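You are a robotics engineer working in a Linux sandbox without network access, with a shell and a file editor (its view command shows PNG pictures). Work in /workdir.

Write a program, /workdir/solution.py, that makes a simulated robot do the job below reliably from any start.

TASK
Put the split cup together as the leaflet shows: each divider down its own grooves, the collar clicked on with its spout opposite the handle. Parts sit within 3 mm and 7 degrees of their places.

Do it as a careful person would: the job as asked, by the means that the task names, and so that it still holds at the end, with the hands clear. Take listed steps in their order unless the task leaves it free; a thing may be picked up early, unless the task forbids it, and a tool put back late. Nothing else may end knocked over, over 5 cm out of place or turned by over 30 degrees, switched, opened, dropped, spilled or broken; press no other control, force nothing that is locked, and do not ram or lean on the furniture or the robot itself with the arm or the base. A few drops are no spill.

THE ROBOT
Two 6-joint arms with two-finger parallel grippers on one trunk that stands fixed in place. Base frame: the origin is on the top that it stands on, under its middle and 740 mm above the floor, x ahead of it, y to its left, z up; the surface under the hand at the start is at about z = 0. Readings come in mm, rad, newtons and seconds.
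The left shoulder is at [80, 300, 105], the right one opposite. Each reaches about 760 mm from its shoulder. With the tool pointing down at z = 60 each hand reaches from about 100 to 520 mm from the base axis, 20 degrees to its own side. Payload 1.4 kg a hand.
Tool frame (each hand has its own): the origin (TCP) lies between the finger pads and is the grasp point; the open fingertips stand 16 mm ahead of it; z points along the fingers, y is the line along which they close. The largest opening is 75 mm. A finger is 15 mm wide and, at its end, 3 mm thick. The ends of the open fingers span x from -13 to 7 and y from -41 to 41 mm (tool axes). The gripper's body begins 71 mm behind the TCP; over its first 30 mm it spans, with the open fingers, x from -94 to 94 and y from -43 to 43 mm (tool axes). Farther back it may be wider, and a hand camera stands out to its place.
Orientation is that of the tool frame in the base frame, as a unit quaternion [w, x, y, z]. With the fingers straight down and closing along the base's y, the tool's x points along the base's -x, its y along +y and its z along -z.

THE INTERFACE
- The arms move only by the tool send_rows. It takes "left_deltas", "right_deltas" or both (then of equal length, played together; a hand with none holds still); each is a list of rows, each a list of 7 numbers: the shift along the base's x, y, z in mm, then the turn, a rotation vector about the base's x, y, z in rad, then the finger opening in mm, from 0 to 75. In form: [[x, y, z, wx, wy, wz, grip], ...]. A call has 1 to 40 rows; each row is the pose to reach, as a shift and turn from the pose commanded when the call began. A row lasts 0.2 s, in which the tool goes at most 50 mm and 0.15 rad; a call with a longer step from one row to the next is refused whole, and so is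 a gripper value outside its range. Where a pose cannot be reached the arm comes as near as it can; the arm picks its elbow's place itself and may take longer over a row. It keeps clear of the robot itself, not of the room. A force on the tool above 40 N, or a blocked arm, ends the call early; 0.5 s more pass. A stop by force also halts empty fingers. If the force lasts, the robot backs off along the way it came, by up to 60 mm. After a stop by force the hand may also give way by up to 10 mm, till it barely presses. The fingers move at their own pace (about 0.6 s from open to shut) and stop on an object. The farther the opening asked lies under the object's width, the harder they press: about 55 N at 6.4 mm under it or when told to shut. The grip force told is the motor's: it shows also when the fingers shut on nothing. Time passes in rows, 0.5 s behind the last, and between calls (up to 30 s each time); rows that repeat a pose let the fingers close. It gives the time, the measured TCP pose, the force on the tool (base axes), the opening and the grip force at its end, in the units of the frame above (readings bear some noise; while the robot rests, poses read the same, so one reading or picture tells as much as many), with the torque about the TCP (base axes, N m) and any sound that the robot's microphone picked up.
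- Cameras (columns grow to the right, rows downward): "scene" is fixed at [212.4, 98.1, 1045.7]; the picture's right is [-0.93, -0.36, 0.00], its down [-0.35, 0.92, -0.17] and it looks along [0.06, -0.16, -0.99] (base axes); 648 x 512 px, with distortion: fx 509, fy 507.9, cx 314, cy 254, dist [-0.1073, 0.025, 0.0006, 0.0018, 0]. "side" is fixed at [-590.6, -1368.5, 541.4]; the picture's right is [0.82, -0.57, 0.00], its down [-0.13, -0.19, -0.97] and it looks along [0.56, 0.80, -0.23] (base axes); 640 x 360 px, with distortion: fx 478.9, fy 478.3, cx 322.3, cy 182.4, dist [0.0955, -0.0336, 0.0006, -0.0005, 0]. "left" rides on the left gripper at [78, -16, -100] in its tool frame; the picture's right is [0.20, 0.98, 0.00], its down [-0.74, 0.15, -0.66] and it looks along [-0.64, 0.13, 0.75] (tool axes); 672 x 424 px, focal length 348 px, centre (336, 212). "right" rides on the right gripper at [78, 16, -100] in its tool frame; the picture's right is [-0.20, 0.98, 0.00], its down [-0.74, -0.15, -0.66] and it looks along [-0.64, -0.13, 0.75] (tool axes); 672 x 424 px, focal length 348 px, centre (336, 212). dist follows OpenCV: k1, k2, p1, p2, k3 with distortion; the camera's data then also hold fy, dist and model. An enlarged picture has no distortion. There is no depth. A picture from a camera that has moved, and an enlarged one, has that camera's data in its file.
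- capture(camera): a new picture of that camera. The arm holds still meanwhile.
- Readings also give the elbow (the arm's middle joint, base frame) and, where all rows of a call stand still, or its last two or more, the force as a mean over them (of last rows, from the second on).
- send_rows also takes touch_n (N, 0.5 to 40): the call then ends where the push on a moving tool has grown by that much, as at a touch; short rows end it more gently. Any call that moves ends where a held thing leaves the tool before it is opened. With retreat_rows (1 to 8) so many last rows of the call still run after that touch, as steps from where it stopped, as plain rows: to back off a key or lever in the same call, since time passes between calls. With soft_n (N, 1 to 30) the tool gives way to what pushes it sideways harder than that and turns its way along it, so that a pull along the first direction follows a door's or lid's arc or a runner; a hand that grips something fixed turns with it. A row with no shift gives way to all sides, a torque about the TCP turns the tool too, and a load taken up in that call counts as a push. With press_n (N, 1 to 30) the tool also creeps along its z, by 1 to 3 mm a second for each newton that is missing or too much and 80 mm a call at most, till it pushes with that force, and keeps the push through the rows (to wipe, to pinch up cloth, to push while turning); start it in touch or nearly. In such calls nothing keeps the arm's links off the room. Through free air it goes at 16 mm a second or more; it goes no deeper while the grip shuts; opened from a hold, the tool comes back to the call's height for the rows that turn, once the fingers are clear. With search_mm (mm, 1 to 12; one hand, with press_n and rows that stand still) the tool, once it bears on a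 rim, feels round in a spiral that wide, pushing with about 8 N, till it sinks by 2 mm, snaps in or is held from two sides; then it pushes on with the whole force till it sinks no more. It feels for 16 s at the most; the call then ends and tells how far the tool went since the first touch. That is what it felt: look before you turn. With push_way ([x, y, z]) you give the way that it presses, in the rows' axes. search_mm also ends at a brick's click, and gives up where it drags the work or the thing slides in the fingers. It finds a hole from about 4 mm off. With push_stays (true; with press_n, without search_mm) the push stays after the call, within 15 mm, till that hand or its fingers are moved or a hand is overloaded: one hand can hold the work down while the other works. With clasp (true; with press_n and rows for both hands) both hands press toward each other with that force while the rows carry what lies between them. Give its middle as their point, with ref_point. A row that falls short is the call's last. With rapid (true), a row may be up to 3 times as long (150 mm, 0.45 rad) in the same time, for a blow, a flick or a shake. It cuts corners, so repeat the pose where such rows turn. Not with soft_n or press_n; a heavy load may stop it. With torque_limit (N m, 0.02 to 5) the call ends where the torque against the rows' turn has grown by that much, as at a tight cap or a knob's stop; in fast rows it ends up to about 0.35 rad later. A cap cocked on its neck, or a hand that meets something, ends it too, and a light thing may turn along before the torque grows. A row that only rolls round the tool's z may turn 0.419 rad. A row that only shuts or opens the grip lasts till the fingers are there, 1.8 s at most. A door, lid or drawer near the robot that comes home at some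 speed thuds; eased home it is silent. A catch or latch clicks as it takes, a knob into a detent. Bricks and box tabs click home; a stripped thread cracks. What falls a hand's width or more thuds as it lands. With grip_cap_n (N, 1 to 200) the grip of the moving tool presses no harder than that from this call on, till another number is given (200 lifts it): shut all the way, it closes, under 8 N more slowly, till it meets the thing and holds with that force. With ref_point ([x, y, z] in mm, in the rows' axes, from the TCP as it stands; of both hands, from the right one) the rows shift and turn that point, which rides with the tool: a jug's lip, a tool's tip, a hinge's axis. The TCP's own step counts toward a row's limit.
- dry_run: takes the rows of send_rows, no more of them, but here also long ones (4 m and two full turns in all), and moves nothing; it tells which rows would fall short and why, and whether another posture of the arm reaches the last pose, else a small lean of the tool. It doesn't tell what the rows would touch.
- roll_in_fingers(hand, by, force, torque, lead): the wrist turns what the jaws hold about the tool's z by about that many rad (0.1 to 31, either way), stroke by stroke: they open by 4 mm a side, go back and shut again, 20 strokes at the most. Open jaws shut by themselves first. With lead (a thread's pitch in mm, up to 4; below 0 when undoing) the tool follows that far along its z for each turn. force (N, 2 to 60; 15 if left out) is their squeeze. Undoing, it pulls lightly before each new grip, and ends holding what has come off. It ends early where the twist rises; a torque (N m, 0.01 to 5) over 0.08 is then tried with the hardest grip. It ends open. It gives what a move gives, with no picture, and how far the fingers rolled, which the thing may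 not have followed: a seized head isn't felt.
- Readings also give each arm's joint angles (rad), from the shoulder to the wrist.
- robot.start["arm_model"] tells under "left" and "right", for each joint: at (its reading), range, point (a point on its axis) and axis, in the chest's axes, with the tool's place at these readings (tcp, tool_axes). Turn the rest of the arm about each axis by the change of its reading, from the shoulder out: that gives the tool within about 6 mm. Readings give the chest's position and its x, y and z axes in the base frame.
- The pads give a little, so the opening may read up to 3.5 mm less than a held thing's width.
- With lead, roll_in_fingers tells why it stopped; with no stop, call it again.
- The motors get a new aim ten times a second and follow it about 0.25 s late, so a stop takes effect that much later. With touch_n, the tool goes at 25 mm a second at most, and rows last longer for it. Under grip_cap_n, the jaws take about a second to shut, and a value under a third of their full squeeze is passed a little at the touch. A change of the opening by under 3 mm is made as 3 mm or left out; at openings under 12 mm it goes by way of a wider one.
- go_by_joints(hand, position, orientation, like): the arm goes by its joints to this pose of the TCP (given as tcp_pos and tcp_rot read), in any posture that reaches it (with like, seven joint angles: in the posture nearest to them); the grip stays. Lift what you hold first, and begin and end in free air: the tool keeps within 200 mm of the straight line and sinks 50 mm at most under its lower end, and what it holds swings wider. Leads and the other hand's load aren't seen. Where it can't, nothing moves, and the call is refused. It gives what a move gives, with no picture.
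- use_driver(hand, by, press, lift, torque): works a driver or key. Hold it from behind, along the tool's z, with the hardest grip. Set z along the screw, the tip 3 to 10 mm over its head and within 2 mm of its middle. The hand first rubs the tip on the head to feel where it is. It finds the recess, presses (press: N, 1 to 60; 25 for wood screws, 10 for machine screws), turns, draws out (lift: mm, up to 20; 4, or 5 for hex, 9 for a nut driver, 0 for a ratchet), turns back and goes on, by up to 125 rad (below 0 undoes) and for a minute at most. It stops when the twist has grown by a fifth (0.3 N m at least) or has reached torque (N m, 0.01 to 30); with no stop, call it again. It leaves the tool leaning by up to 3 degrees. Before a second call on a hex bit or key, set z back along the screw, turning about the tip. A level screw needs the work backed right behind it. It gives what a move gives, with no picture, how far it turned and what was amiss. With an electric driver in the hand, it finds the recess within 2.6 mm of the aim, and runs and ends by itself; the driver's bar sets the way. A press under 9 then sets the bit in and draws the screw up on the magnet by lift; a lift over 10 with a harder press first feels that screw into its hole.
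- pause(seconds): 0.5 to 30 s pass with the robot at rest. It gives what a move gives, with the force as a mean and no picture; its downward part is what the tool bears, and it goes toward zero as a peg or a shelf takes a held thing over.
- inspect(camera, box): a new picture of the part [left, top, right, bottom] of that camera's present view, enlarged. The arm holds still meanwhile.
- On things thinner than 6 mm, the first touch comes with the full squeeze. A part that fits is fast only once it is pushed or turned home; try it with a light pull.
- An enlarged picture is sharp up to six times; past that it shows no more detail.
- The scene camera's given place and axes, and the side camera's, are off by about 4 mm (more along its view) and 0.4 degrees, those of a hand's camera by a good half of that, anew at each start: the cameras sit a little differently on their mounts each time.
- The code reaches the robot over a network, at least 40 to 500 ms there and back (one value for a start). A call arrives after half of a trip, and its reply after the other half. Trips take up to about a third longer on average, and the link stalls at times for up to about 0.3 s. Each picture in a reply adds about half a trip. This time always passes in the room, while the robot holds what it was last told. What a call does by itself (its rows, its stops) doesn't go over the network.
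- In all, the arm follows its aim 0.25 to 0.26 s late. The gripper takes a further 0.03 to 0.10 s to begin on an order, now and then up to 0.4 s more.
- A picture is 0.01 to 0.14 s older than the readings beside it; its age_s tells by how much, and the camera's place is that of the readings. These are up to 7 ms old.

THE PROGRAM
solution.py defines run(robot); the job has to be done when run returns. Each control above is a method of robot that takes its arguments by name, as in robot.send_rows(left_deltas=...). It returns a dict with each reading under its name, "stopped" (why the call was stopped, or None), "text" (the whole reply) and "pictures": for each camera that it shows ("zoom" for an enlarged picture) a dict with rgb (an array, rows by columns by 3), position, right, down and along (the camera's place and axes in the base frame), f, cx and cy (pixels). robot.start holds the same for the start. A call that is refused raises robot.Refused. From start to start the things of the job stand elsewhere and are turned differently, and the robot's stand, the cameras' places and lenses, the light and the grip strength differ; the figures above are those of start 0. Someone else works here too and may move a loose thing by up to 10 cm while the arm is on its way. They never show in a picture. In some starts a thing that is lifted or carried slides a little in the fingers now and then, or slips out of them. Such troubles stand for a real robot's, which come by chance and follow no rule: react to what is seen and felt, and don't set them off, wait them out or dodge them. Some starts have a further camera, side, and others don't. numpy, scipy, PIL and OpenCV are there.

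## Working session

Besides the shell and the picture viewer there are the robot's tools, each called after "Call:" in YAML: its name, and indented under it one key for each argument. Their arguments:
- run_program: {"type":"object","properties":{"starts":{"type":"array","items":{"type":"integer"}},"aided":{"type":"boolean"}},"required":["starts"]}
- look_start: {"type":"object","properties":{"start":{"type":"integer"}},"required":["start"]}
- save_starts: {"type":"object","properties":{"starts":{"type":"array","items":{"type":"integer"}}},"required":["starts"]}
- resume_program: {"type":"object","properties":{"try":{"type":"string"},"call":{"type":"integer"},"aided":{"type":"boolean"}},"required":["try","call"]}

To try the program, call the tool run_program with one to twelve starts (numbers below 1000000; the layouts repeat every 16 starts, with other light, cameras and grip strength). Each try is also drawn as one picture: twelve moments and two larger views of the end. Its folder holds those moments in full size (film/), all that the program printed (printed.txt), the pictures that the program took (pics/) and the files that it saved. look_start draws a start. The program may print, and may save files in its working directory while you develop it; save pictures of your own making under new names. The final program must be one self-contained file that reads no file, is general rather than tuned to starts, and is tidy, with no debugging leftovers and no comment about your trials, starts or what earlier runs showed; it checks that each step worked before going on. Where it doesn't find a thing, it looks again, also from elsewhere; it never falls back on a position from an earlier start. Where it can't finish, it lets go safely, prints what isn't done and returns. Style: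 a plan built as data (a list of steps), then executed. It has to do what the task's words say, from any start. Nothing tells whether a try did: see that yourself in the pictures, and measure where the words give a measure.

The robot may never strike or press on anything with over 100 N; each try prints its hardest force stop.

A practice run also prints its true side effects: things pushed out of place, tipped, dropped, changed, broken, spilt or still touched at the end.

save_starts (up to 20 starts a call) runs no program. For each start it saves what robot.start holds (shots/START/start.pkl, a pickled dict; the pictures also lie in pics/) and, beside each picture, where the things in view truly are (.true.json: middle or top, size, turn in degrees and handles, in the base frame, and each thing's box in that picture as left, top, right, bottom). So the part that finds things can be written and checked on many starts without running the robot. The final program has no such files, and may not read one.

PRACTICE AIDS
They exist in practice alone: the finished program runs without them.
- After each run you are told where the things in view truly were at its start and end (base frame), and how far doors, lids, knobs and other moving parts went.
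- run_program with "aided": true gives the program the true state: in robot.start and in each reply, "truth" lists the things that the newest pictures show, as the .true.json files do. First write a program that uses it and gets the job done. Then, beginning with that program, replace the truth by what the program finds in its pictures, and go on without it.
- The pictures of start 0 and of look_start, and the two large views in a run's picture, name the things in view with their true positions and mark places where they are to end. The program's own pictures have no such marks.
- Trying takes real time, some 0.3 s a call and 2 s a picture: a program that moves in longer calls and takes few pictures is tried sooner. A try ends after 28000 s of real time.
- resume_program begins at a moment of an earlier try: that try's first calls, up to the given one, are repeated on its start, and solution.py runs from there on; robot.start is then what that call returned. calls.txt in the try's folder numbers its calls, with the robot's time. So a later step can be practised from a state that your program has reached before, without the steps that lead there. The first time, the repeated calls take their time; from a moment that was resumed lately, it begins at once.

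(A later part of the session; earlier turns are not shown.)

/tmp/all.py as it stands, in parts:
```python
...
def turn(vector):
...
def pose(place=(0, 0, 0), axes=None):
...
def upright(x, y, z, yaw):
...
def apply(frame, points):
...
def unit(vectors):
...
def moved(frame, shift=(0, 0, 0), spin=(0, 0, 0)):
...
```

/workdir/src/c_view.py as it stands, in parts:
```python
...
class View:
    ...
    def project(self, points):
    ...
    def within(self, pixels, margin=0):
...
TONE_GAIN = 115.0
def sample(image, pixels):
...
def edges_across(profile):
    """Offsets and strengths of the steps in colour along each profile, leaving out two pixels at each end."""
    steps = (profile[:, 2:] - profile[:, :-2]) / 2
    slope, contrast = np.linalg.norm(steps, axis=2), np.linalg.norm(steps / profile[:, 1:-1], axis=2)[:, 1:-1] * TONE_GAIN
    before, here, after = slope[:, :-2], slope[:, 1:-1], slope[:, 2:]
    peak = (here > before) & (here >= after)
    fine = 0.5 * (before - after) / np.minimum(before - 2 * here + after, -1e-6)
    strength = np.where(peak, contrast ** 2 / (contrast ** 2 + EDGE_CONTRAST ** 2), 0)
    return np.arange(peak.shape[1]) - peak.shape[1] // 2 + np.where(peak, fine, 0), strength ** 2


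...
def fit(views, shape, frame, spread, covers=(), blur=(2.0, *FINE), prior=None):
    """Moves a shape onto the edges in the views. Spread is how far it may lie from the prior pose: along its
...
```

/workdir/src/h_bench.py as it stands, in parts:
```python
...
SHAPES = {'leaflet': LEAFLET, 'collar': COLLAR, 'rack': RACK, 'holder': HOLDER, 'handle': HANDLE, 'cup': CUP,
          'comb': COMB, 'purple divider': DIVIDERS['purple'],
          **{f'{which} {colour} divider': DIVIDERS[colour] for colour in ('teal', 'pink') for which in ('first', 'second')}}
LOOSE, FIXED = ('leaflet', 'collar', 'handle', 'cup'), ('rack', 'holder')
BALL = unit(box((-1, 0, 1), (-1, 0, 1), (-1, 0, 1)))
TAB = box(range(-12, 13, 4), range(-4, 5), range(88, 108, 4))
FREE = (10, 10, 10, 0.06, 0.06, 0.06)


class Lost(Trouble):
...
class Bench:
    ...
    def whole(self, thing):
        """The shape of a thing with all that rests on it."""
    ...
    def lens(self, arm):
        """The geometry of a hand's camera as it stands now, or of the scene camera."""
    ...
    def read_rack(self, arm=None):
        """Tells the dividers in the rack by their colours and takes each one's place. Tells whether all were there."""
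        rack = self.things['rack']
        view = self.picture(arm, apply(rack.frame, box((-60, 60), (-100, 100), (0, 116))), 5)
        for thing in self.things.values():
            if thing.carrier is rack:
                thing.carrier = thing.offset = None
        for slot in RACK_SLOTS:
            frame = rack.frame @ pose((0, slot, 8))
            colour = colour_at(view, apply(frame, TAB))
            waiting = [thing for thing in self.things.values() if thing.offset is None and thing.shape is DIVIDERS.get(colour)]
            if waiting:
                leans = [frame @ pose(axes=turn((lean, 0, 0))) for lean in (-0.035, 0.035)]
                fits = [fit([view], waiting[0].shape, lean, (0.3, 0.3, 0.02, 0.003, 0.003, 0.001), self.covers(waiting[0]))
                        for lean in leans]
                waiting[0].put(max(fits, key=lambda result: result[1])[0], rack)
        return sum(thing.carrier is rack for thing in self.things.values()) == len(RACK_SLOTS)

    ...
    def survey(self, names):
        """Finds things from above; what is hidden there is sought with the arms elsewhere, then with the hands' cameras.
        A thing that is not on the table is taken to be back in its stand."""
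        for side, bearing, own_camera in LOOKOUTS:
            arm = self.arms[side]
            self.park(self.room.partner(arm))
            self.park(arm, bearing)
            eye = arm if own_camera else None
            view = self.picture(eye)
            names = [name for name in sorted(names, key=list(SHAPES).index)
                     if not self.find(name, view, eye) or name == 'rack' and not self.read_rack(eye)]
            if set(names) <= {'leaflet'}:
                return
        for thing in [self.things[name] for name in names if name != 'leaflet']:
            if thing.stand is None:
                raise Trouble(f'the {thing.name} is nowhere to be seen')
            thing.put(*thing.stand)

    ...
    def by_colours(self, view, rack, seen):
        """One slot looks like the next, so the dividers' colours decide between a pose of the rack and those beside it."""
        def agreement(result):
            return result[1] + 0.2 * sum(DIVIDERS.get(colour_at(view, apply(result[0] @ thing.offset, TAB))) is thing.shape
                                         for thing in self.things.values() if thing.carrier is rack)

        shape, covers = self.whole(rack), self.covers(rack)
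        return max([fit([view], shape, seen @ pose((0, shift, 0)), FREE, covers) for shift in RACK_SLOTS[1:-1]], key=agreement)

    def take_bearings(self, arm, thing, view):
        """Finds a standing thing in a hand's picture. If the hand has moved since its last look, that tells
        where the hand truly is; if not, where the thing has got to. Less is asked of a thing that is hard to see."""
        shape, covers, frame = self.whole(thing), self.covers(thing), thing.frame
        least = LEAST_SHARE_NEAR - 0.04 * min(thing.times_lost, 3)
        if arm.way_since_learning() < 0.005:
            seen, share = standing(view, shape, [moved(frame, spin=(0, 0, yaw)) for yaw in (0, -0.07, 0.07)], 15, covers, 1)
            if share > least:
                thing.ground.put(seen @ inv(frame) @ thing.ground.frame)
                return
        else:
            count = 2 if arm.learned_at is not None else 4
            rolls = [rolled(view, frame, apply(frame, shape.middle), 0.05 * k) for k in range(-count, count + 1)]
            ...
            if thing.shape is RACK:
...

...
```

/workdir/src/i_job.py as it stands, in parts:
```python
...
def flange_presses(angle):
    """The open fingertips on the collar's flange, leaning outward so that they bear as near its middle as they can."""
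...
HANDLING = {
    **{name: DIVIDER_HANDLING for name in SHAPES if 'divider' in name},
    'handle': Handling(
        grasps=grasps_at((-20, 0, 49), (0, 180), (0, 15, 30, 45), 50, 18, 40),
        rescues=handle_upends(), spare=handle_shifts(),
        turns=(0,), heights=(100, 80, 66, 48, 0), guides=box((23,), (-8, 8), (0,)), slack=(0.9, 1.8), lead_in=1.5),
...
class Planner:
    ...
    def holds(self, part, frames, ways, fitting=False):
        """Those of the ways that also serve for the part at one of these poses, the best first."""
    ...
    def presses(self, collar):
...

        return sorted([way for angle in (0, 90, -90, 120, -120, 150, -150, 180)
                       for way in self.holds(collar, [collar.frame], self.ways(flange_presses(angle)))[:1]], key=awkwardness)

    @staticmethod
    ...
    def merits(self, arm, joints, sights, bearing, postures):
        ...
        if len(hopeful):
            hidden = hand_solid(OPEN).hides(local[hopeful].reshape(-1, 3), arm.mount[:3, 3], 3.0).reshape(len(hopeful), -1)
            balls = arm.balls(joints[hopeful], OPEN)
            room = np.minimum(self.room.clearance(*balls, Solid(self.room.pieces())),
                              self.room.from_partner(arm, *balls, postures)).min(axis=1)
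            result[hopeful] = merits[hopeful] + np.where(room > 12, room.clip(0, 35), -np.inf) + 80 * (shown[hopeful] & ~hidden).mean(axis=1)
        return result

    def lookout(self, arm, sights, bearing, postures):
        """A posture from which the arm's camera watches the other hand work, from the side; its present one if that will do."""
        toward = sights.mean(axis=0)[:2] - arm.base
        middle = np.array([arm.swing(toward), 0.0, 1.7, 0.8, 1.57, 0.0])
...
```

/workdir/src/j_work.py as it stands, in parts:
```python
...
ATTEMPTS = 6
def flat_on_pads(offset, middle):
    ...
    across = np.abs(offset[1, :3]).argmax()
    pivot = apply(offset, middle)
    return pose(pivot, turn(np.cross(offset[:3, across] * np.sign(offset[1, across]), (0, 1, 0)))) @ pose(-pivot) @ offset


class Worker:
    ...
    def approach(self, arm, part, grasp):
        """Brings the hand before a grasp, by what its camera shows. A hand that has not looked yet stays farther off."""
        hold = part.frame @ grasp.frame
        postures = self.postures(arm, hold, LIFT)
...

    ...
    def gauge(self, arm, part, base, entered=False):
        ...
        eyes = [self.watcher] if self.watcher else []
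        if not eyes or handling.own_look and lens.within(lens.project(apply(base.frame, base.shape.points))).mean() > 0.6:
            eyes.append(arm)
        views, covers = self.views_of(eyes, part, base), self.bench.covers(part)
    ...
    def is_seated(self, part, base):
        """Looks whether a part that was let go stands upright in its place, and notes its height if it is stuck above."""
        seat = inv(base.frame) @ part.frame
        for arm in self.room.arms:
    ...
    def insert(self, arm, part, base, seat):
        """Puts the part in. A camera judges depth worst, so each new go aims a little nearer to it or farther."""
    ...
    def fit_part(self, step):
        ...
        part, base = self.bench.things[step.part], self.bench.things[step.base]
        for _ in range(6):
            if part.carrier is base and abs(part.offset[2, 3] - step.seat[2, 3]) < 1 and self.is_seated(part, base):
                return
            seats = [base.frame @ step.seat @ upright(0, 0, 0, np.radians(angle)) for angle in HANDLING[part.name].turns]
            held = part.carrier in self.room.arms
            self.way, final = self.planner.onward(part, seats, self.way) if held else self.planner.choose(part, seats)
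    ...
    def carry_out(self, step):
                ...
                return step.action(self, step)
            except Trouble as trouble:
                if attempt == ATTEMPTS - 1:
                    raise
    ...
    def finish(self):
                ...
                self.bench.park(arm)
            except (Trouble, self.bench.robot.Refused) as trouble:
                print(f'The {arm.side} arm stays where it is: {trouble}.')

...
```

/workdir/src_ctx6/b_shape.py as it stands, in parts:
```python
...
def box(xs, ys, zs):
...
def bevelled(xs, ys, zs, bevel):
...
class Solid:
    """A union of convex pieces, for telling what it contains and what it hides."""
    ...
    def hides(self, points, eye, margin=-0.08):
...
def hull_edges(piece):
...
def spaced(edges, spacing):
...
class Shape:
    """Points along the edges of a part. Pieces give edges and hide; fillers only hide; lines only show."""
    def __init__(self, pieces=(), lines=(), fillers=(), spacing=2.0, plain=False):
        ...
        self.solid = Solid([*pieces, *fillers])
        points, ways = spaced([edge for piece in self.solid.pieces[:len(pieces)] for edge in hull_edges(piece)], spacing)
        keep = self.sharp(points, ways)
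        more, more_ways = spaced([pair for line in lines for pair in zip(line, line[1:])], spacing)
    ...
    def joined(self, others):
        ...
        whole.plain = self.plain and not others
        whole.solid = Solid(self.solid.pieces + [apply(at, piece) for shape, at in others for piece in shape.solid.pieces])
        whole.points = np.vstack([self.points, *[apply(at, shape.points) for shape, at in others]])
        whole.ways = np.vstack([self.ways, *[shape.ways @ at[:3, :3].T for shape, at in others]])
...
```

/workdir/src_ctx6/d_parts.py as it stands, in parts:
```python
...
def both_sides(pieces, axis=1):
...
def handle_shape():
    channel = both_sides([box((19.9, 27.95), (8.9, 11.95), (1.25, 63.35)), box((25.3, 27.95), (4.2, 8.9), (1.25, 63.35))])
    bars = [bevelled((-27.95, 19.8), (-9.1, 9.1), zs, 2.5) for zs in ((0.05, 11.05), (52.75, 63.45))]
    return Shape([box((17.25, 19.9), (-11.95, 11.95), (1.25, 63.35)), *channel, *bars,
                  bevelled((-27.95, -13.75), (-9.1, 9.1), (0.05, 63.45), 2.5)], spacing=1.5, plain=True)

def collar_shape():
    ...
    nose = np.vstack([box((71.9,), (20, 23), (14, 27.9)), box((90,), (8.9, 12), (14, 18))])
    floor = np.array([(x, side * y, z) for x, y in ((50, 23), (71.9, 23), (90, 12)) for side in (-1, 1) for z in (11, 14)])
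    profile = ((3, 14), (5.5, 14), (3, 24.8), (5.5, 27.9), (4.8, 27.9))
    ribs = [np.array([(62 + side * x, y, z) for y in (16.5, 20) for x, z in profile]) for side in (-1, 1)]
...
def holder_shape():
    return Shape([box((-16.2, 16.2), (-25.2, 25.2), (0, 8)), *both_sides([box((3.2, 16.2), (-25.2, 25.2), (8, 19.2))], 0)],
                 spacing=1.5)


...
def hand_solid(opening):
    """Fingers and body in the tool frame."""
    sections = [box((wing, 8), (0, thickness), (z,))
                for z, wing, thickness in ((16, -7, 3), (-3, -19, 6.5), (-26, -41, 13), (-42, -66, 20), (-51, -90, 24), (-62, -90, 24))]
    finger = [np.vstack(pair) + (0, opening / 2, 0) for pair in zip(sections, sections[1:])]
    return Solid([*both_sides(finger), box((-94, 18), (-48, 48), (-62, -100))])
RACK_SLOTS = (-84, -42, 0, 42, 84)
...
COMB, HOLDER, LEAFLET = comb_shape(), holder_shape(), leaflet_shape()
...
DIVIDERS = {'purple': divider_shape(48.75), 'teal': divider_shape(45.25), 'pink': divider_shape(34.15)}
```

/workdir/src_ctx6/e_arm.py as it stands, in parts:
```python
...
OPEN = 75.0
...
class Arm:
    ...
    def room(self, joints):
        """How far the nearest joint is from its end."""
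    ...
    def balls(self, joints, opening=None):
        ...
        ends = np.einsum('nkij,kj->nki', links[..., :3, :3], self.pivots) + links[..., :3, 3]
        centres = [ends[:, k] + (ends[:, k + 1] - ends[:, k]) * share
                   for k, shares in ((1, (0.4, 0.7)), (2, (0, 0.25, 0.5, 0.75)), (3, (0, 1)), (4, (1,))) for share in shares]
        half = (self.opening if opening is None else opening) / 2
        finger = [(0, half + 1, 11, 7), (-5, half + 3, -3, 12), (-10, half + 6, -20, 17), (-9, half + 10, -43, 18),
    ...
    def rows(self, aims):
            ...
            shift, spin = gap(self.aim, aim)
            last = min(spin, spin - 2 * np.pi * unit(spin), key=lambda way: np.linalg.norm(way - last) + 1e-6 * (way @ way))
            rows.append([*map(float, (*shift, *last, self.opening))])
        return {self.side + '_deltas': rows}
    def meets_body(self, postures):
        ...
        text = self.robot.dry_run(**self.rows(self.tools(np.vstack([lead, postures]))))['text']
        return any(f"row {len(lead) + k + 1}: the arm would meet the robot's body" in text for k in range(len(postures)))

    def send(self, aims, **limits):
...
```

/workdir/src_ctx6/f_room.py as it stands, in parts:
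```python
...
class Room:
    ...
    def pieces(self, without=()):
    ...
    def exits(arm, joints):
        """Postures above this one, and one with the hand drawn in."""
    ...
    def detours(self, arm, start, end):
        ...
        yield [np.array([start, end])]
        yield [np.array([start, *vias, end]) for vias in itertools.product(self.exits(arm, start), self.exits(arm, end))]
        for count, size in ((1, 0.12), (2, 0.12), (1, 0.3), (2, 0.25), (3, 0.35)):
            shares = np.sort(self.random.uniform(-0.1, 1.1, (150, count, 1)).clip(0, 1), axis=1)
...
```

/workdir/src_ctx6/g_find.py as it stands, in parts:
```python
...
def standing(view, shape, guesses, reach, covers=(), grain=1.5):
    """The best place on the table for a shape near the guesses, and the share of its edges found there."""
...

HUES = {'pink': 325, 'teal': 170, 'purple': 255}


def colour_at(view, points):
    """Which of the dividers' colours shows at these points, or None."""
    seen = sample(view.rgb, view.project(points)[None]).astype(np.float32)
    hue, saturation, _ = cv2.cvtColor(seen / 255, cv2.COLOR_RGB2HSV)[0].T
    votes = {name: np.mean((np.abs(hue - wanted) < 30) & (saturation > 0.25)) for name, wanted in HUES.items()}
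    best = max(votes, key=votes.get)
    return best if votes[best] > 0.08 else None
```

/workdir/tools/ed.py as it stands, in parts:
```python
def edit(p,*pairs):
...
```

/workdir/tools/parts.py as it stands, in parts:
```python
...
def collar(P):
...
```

```bash
cd /workdir && rm -rf src_ctx7 && cp -r src src_ctx7 && cat tools/ed.py && cat > /tmp/tidy.py <<'EOF'
import sys
sys.path.insert(0,'tools')
from ed import edit
edit('src/b_shape.py',
("""        points, ways = spaced([edge for piece in self.solid.pieces[:len(pieces)] for edge in hull_edges(piece)], spacing)
""","""        edges = [edge for piece in self.solid.pieces[:len(pieces)] for edge in hull_edges(piece)]
        points, ways = spaced(edges, spacing)
"""),
("""        whole.solid = Solid(self.solid.pieces + [apply(at, piece) for shape, at in others for piece in shape.solid.pieces])
""","""        added = [apply(at, piece) for shape, at in others for piece in shape.solid.pieces]
        whole.solid = Solid(self.solid.pieces + added)
"""))
edit('src/c_view.py',
("""    slope, contrast = np.linalg.norm(steps, axis=2), np.linalg.norm(steps / profile[:, 1:-1], axis=2)[:, 1:-1] * TONE_GAIN
""","""    slope = np.linalg.norm(steps, axis=2)
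    contrast = np.linalg.norm(steps / profile[:, 1:-1], axis=2)[:, 1:-1] * TONE_GAIN
"""))
edit('src/d_parts.py',
("""    channel = both_sides([box((19.9, 27.95), (8.9, 11.95), (1.25, 63.35)), box((25.3, 27.95), (4.2, 8.9), (1.25, 63.35))])
    bars = [bevelled((-27.95, 19.8), (-9.1, 9.1), zs, 2.5) for zs in ((0.05, 11.05), (52.75, 63.45))]
    return Shape([box((17.25, 19.9), (-11.95, 11.95), (1.25, 63.35)), *channel, *bars,
""","""    height = (1.25, 63.35)
    channel = both_sides([box((19.9, 27.95), (8.9, 11.95), height), box((25.3, 27.95), (4.2, 8.9), height)])
    bars = [bevelled((-27.95, 19.8), (-9.1, 9.1), zs, 2.5) for zs in ((0.05, 11.05), (52.75, 63.45))]
    return Shape([box((17.25, 19.9), (-11.95, 11.95), height), *channel, *bars,
"""),
("""    floor = np.array([(x, side * y, z) for x, y in ((50, 23), (71.9, 23), (90, 12)) for side in (-1, 1) for z in (11, 14)])
""","""    floor = np.vstack([box((x,), (-y, y), (11, 14)) for x, y in ((50, 23), (71.9, 23), (90, 12))])
"""),
("""    return Shape([box((-16.2, 16.2), (-25.2, 25.2), (0, 8)), *both_sides([box((3.2, 16.2), (-25.2, 25.2), (8, 19.2))], 0)],
                 spacing=1.5)
""","""    cheeks = both_sides([box((3.2, 16.2), (-25.2, 25.2), (8, 19.2))], 0)
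    return Shape([box((-16.2, 16.2), (-25.2, 25.2), (0, 8)), *cheeks], spacing=1.5)
"""),
("""    sections = [box((wing, 8), (0, thickness), (z,))
                for z, wing, thickness in ((16, -7, 3), (-3, -19, 6.5), (-26, -41, 13), (-42, -66, 20), (-51, -90, 24), (-62, -90, 24))]
""","""    profile = ((16, -7, 3), (-3, -19, 6.5), (-26, -41, 13), (-42, -66, 20), (-51, -90, 24), (-62, -90, 24))
    sections = [box((wing, 8), (0, thickness), (z,)) for z, wing, thickness in profile]
"""))
edit('src/e_arm.py',
("""        centres = [ends[:, k] + (ends[:, k + 1] - ends[:, k]) * share
                   for k, shares in ((1, (0.4, 0.7)), (2, (0, 0.25, 0.5, 0.75)), (3, (0, 1)), (4, (1,))) for share in shares]
""","""        along = {1: (0.4, 0.7), 2: (0, 0.25, 0.5, 0.75), 3: (0, 1), 4: (1,)}
        centres = [ends[:, k] + (ends[:, k + 1] - ends[:, k]) * share for k in along for share in along[k]]
"""),
("""            last = min(spin, spin - 2 * np.pi * unit(spin), key=lambda way: np.linalg.norm(way - last) + 1e-6 * (way @ way))
""","""            ways_round = (spin, spin - 2 * np.pi * unit(spin))
            last = min(ways_round, key=lambda way: np.linalg.norm(way - last) + 1e-6 * (way @ way))
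"""),
("""        return any(f"row {len(lead) + k + 1}: the arm would meet the robot's body" in text for k in range(len(postures)))
""","""        rows = len(lead) + 1 + np.arange(len(postures))
        return any(f"row {row}: the arm would meet the robot's body" in text for row in rows)
"""))
edit('src/f_room.py',
("""        yield [np.array([start, *vias, end]) for vias in itertools.product(self.exits(arm, start), self.exits(arm, end))]
""","""        exits = itertools.product(self.exits(arm, start), self.exits(arm, end))
        yield [np.array([start, *vias, end]) for vias in exits]
"""))
edit('src/h_bench.py',
("""          'comb': COMB, 'purple divider': DIVIDERS['purple'],
          **{f'{which} {colour} divider': DIVIDERS[colour] for colour in ('teal', 'pink') for which in ('first', 'second')}}
""","""          'comb': COMB, 'purple divider': DIVIDERS['purple'],
          'first teal divider': DIVIDERS['teal'], 'second teal divider': DIVIDERS['teal'],
          'first pink divider': DIVIDERS['pink'], 'second pink divider': DIVIDERS['pink']}
"""),
("""FREE = (10, 10, 10, 0.06, 0.06, 0.06)
""","""FREE = (10, 10, 10, 0.06, 0.06, 0.06)
IN_SLOT = (0.3, 0.3, 0.02, 0.003, 0.003, 0.001)
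"""),
("""            colour = colour_at(view, apply(frame, TAB))
            waiting = [thing for thing in self.things.values() if thing.offset is None and thing.shape is DIVIDERS.get(colour)]
            if waiting:
                leans = [frame @ pose(axes=turn((lean, 0, 0))) for lean in (-0.035, 0.035)]
                fits = [fit([view], waiting[0].shape, lean, (0.3, 0.3, 0.02, 0.003, 0.003, 0.001), self.covers(waiting[0]))
                        for lean in leans]
""","""            shape = divider_at(view, frame)
            waiting = [thing for thing in self.things.values() if thing.offset is None and thing.shape is shape]
            if waiting:
                leans = [frame @ pose(axes=turn((lean, 0, 0))) for lean in (-0.035, 0.035)]
                fits = [fit([view], shape, lean, IN_SLOT, self.covers(waiting[0])) for lean in leans]
"""),
('''        """Finds things from above; what is hidden there is sought with the arms elsewhere, then with the hands' cameras.
        A thing that is not on the table is taken to be back in its stand."""
''','''        """Finds things from above. What is hidden there is sought with the arms elsewhere, then with the hands'
        cameras. A thing that is not on the table is looked for next in its stand."""
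'''),
('''        """One slot looks like the next, so the dividers' colours decide between a pose of the rack and those beside it."""
        def agreement(result):
            return result[1] + 0.2 * sum(DIVIDERS.get(colour_at(view, apply(result[0] @ thing.offset, TAB))) is thing.shape
                                         for thing in self.things.values() if thing.carrier is rack)

        shape, covers = self.whole(rack), self.covers(rack)
        return max([fit([view], shape, seen @ pose((0, shift, 0)), FREE, covers) for shift in RACK_SLOTS[1:-1]], key=agreement)
''','''        """One slot looks like the next, so the dividers' colours tell the rack's pose from those beside it."""
        def agreement(result):
            return result[1] + 0.2 * sum(divider_at(view, result[0] @ thing.offset) is thing.shape
                                         for thing in self.things.values() if thing.carrier is rack)

        shape, covers = self.whole(rack), self.covers(rack)
        results = [fit([view], shape, seen @ pose((0, shift, 0)), FREE, covers) for shift in RACK_SLOTS[1:-1]]
        return max(results, key=agreement)
'''),
("""            seen, share = standing(view, shape, [moved(frame, spin=(0, 0, yaw)) for yaw in (0, -0.07, 0.07)], 15, covers, 1)
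""","""            guesses = [moved(frame, spin=(0, 0, yaw)) for yaw in (0, -0.07, 0.07)]
            seen, share = standing(view, shape, guesses, 15, covers, 1)
"""),
("""TAB = box(range(-12, 13, 4), range(-4, 5), range(88, 108, 4))
""",""))
edit('src/g_find.py',
('''HUES = {'pink': 325, 'teal': 170, 'purple': 255}


def colour_at(view, points):
    """Which of the dividers' colours shows at these points, or None."""
    seen = sample(view.rgb, view.project(points)[None]).astype(np.float32)
''','''HUES = {'pink': 325, 'teal': 170, 'purple': 255}
TAB = box(range(-12, 13, 4), range(-4, 5), range(88, 108, 4))


def divider_at(view, frame):
    """The shape of the divider that stands at this pose, told by the colour of its tab, or None."""
    seen = sample(view.rgb, view.project(apply(frame, TAB))[None]).astype(np.float32)
'''),
("""    return best if votes[best] > 0.08 else None
""","""    return DIVIDERS[best] if votes[best] > 0.08 else None
"""))
edit('src/i_job.py',
("""        return sorted([way for angle in (0, 90, -90, 120, -120, 150, -150, 180)
                       for way in self.holds(collar, [collar.frame], self.ways(flange_presses(angle)))[:1]], key=awkwardness)
""","""        ways = [way for angle in (0, 90, -90, 120, -120, 150, -150, 180)
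                for way in self.holds(collar, [collar.frame], self.ways(flange_presses(angle)))[:1]]
        return sorted(ways, key=awkwardness)
"""),
("""            hidden = hand_solid(OPEN).hides(local[hopeful].reshape(-1, 3), arm.mount[:3, 3], 3.0).reshape(len(hopeful), -1)
""","""            hidden = hand_solid(OPEN).hides(local[hopeful].reshape(-1, 3), arm.mount[:3, 3], 3.0)
            in_view = (shown[hopeful] & ~hidden.reshape(len(hopeful), -1)).mean(axis=1)
"""),
("""np.where(room > 12, room.clip(0, 35), -np.inf) + 80 * (shown[hopeful] & ~hidden).mean(axis=1)
""","""np.where(room > 12, room.clip(0, 35), -np.inf) + 80 * in_view
"""),
('''        """A posture from which the arm's camera watches the other hand work, from the side; its present one if that will do."""
''','''        """A posture in which the arm's camera watches the other hand from the side; its present one if that does."""
'''))
edit('src/j_work.py',
("""    pivot = apply(offset, middle)
    return pose(pivot, turn(np.cross(offset[:3, across] * np.sign(offset[1, across]), (0, 1, 0)))) @ pose(-pivot) @ offset
""","""    pivot, normal = apply(offset, middle), offset[:3, across] * np.sign(offset[1, across])
    return pose(pivot, turn(np.cross(normal, (0, 1, 0)))) @ pose(-pivot) @ offset
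"""),
('''        """Brings the hand before a grasp, by what its camera shows. A hand that has not looked yet stays farther off."""
''','''        """Brings the hand before a grasp, by what its camera shows. For its first look it stays farther off."""
'''),
("""        if not eyes or handling.own_look and lens.within(lens.project(apply(base.frame, base.shape.points))).mean() > 0.6:
""","""        in_view = lens.within(lens.project(apply(base.frame, base.shape.points))).mean()
        if not eyes or handling.own_look and in_view > 0.6:
"""),
('''        """Looks whether a part that was let go stands upright in its place, and notes its height if it is stuck above."""
''','''        """Looks whether a part that was let go stands upright in its place. Notes its height if it sticks above."""
'''),
("""        for _ in range(6):
            if part.carrier is base""","""        turns = [upright(0, 0, 0, angle) for angle in np.radians(HANDLING[part.name].turns)]
        for _ in range(6):
            if part.carrier is base"""),
("""            seats = [base.frame @ step.seat @ upright(0, 0, 0, np.radians(angle)) for angle in HANDLING[part.name].turns]
""","""            seats = [base.frame @ step.seat @ way_round for way_round in turns]
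"""),
("""            except Trouble as trouble:
                if attempt == ATTEMPTS - 1:""","""            except (Trouble, self.bench.robot.Refused) as trouble:
                if attempt == ATTEMPTS - 1:"""))
EOF
python3 /tmp/tidy.py; awk 'length>120{print FILENAME":"FNR": "$0}' src/*.py; grep -n "colour_at\|TAB" -r src exp tools | head -20; sh tools/build.sh debug && echo built; cat exp/debug.py
```

```text
def edit(p,*pairs):
    p='/workdir/'+p;s=open(p).read()
    for a,b in pairs:
        assert s.count(a)==1,(p,a,s.count(a)); s=s.replace(a,b)
    open(p,'w').write(s)
def between(p,a,b,new):
    p='/workdir/'+p;s=open(p).read();i=s.index(a);j=s.index(b,i) if b else len(s);open(p,'w').write(s[:i]+new+s[j:])
src/g_find.py:97:TAB = box(range(-12, 13, 4), range(-4, 5), range(88, 108, 4))
src/g_find.py:102:    seen = sample(view.rgb, view.project(apply(frame, TAB))[None]).astype(np.float32)
built


# ================================================================ DEBUG (not part of the final file)
import pickle, time, traceback
np.set_printoptions(precision=1, suppress=True, linewidth=200)
import builtins
_log = open('log.txt', 'w')
def print(*a, file=None, **k): builtins.print(*a, file=_log, flush=True, **k)
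DBG = dict(n=0, truth={}, rec=[], calls=0, t0=time.time())
def _show(T): return f"{T[:3,3]} y{np.degrees(yaw_of(T)):.1f} t{np.degrees([T[0,2],T[1,2]])}"
def _draw(view, items):
    im = view.rgb[:, :, ::-1].copy()
    for k, (sh, T, cov) in enumerate(items):
        _, px, n = outline(view, sh, T, cov)
        for p in px[::2]:
            cv2.circle(im, tuple((p * 16).astype(int)), 10, [(0, 255, 255), (0, 255, 0), (255, 0, 255)][k % 3], -1, cv2.LINE_AA, 4)
    return im
class _Robot:
    Refused = None
    def __init__(s, r): s.r = r; s.start = r.start; s.Refused = r.Refused
    def __getattr__(s, name):
        f = getattr(s.r, name)
        def g(**kw):
            rep = f(**kw); DBG['calls'] += 1
            if name == 'send_rows' and (rep['stopped'] or 'reach' in rep['text'] or rep.get('heard')):
                print(f"   #{DBG['calls']} !!", ' / '.join(l for l in rep['text'].split('\n') if not l.startswith(('left', 'right', 'chest', 'clock', 'stops so')))[:200])
            if name == 'dry_run' and 'short' in rep['text']: print('   dry:', rep['text'][:200])
            if 'truth' in rep: DBG['truth'] = rep['truth']
            return rep
        return g
def _wrap(cls, name, after):
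    f = getattr(cls, name)
    def g(self, *a, **k):
        try: r = f(self, *a, **k)
        except Trouble as e:
            after(self, e, *a, **k); raise
        after(self, r, *a, **k); return r
    setattr(cls, name, g)
_last = {}
def _spy(name):
    f = globals()[name]
    def g(view, shape, *a, **k):
        r = f(view, shape, *a, **k); _last['fit'] = (view, shape, r); return r
    globals()[name] = g
for _n in ('fit', 'sighted', 'standing'): _spy(_n)
def _pic(self, r, arm, *a, **k):
    r.call = DBG['calls']
_wrap(Bench, 'picture', _pic)
def _find(self, r, name, view, arm=None):
    t = self.things[name]; print(f"#{DBG['calls']} find {name} {r} last share {_last['fit'][2][1]:.2f}", _show(t.frame) if r else '')
_wrap(Bench, 'find', _find)
_wrap(Bench, 'read_rack', lambda s, r, *a: print('rack:', [(t.name[:9], int(t.offset[1, 3]), round(float(np.degrees(t.offset[1, 2])), 1)) for t in s.things.values() if t.carrier is s.things['rack']]))
_tb = Bench.take_bearings
def _take_bearings(self, arm, thing, view):
    f0, t0, still = arm.frame, thing.frame, arm.way_since_learning() < .005
    try: _tb(self, arm, thing, view)
    finally:
        d, w = gap(t0, thing.frame) if still else gap(f0, arm.frame)
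        if not still: view.frame = arm.frame @ inv(f0) @ view.frame
        if not still or np.abs(d).max() > 0.5 or _last['fit'][2][1] < 0.6: print(f"  #{view.call} {arm.side} sees {thing.name} share {_last['fit'][2][1]:.2f} {'thing moved' if still else 'hand off'} {d} {np.degrees(w)}")
        view.items = [(self.whole(thing), thing.frame, self.covers(thing))]
        cv2.imwrite(f'o{view.call:03d}.jpg', _draw(view, view.items))
        DBG['rec'].append(dict(kind='bearings', call=view.call, side=arm.side, thing=thing.name, frame=thing.frame, view=view.frame, read=arm.read, true=arm.frame, joints=arm.joints))
Bench.take_bearings = _take_bearings
_wrap(Worker, 'views_of', lambda s, r, *a: _last.update(views=r))
def _gh(self, r, arm, part, base, *a, **k):
    if isinstance(r, Lost): return
    views = _last['views']
    print(f"  held {part.name[:10]} x{len(views)} share {_last['fit'][2][1]:.2f} tool-in-part {inv(part.offset)[:3,3]} pitch {np.degrees(np.arccos(-inv(part.offset)[2,2])):.1f} w {arm.width} F {arm.force} REL {_show(inv(base.frame)@part.frame)}", _true_rel(part, base))
    for v in views:
        cv2.imwrite(f'o{v.call:03d}.jpg', _draw(v, getattr(v, 'items', []) + [(part.shape, part.frame if not isinstance(r, Exception) else _last['fit'][2][0], self.bench.covers(part))]))
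    DBG['rec'].append(dict(kind='held', calls=[v.call for v in views], part=part.name, frame=part.frame, views=[v.frame for v in views], hand=arm.frame, width=arm.width, side=arm.side, things={n: t.frame for n, t in self.bench.things.items() if t.offset is not None}))
_wrap(Worker, 'gauge', _gh)
def _cs(self, r, part, base):
    if isinstance(r, Exception): print('  SEATED', part.name, r)
    else:
        v = _last['views'][0]; F, sh = fit([v], part.shape, part.frame, IN_HAND, self.bench.covers(part), FINE)
        print('  SEATED', part.name, r, gap(part.frame, F)[0], f'{sh:.2f}', _true_rel(part, base))
        cv2.imwrite(f'o{v.call:03d}.jpg', _draw(v, [(part.shape, F, self.bench.covers(part))]))
        DBG['rec'].append(dict(kind='seated', calls=[v.call], part=part.name, views=[v.frame], hands=[(a.frame, a.width) for a in self.room.arms], things={n: t.frame for n, t in self.bench.things.items() if t.offset is not None}))
_wrap(Worker, 'is_seated', _cs)
_press = Arm.press
def _press2(self, *a, **k):
    send = self.send; f0 = self.read; log = []
    def spy(aims, **kw):
        r = send(aims, **kw); log.append(f"{gap(f0, self.read)[0]} F{self.force}"); return r
    self.send = spy
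    try: r = _press(self, *a, **k)
    finally: del self.send
    print('  press', self.side, 'snap' in self.heard, *log, sep='\n      '); return r
Arm.press = _press2
def _true_rel(part, base):
    T = DBG['truth']; T = T.get('things', []) if isinstance(T, dict) else T
    if not T: return ''
    def best(th):
        c = apply(th.frame, th.shape.middle); key = th.name.split()[-1]
        L = [t for t in T if key == t['name'].split()[-1]]
        return (min(L, key=lambda t: np.linalg.norm(t['centre'] - c)), c) if L else (None, c)
    (p, cp), (b, cb) = best(part), best(base)
    if p is None or b is None: return ''
    return f"ERR {cp - cb - np.array(p['centre']) + b['centre']} yaw {np.degrees(wrap(2*(yaw_of(part.frame)-yaw_of(base.frame)-np.radians(p['yaw']-b['yaw'])))/2):.1f} tilts {p['tilt']},{b['tilt']}"
_miss = Worker.miss
def _miss2(part, seat, h):
    r = _miss(part, seat, h); print(f"    #{DBG['calls']} at {h}: aside {r[0]:.1f} above {r[1]:.1f} {(inv(seat)@part.frame)[:2,3]}"); return r
Worker.miss = staticmethod(_miss2)
_wrap(Room, 'travel', lambda s, r, arm, end: print(f"  #{DBG['calls']} travel {arm.side} -> {arm.frame[:3,3]} off {gap(arm.read, arm.tools(end)[0])[0]} {'' if r is True else r or 'no clear way'}"))
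for _n in ('choose', 'onward'): _wrap(Planner, _n, lambda s, r, part, *a: print(f"#{DBG['calls']} t={time.time()-DBG['t0']:.0f} CHOOSE {part.name}:", r if isinstance(r, Exception) else f"{r[0].arm.side} lee {r[0].leeway:.0f} w {r[0].grasp.width} pitch {np.degrees(np.arccos(-r[0].grasp.frame[2,2])):.0f} bearing {np.degrees(bearing_of(r[0].grasp.frame)):.0f} final {r[1]} to {_show(r[0].frame)}"))
def _snap(worker, k):
    b = worker.bench; st = dict(b.robot.start)
    st['pictures'] = {n: {**p, 'rgb': p['rgb'].shape} for n, p in st['pictures'].items()}; st.pop('truth', None)
    key = lambda c: None if c is None else c.name if isinstance(c, Thing) else b.arms.index(c)
    pickle.dump(dict(start=st, step=k, calls=DBG['calls'], things={n: (key(t.carrier), t.offset) for n, t in b.things.items()},
        arms=[{n: v for n, v in vars(a).items() if n not in ('robot', 'camera')} for a in b.arms]), open(f"state_{k}_{DBG['calls']}.pkl", 'wb'))
def _hook(k, step):
    def action(worker, st):
        _snap(worker, k); print(f"#{DBG['calls']} ===== STEP {k} {step.action.__name__} {step.part}"); step.action(worker, st)
    return step._replace(action=action)
PLAN[:] = [_hook(k, st) for k, st in enumerate(PLAN)]
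RESUME = None
def _resume(robot):
    import base64; S = pickle.loads(base64.b64decode(RESUME))
    for p in S['start']['pictures'].values(): p['rgb'] = np.zeros(p['rgb'], np.uint8)
    robot.start = S['start']; DBG['calls'] = S['calls']; del PLAN[:S['step']]
    def restore(b, *a):
        for n, (c, o) in S['things'].items():
            b.things[n].offset = None if o is None else squared(o); b.things[n].carrier = None if c is None else b.things[c] if isinstance(c, str) else b.arms[c]
        for arm, d in zip(b.arms, S['arms']): vars(arm).update({k: v for k, v in d.items() if k != 'limits'})
        for t in b.things.values():
            if t.carrier and t.carrier.name in FIXED: t.stand = t.frame, t.carrier
        AFTER_RESTORE(b)
    Bench.take_stock = restore
AFTER_RESTORE = lambda b: None
_run = run
def run(robot):
    robot = _Robot(robot)
    if RESUME: _resume(robot)
    try: _run(robot)
    except Exception: traceback.print_exc(file=_log); builtins.print(traceback.format_exc()[-150:])
    print(f"END calls {DBG['calls']} t={time.time()-DBG['t0']:.0f}")
    pickle.dump(DBG['rec'], open('rec.pkl', 'wb'))
```

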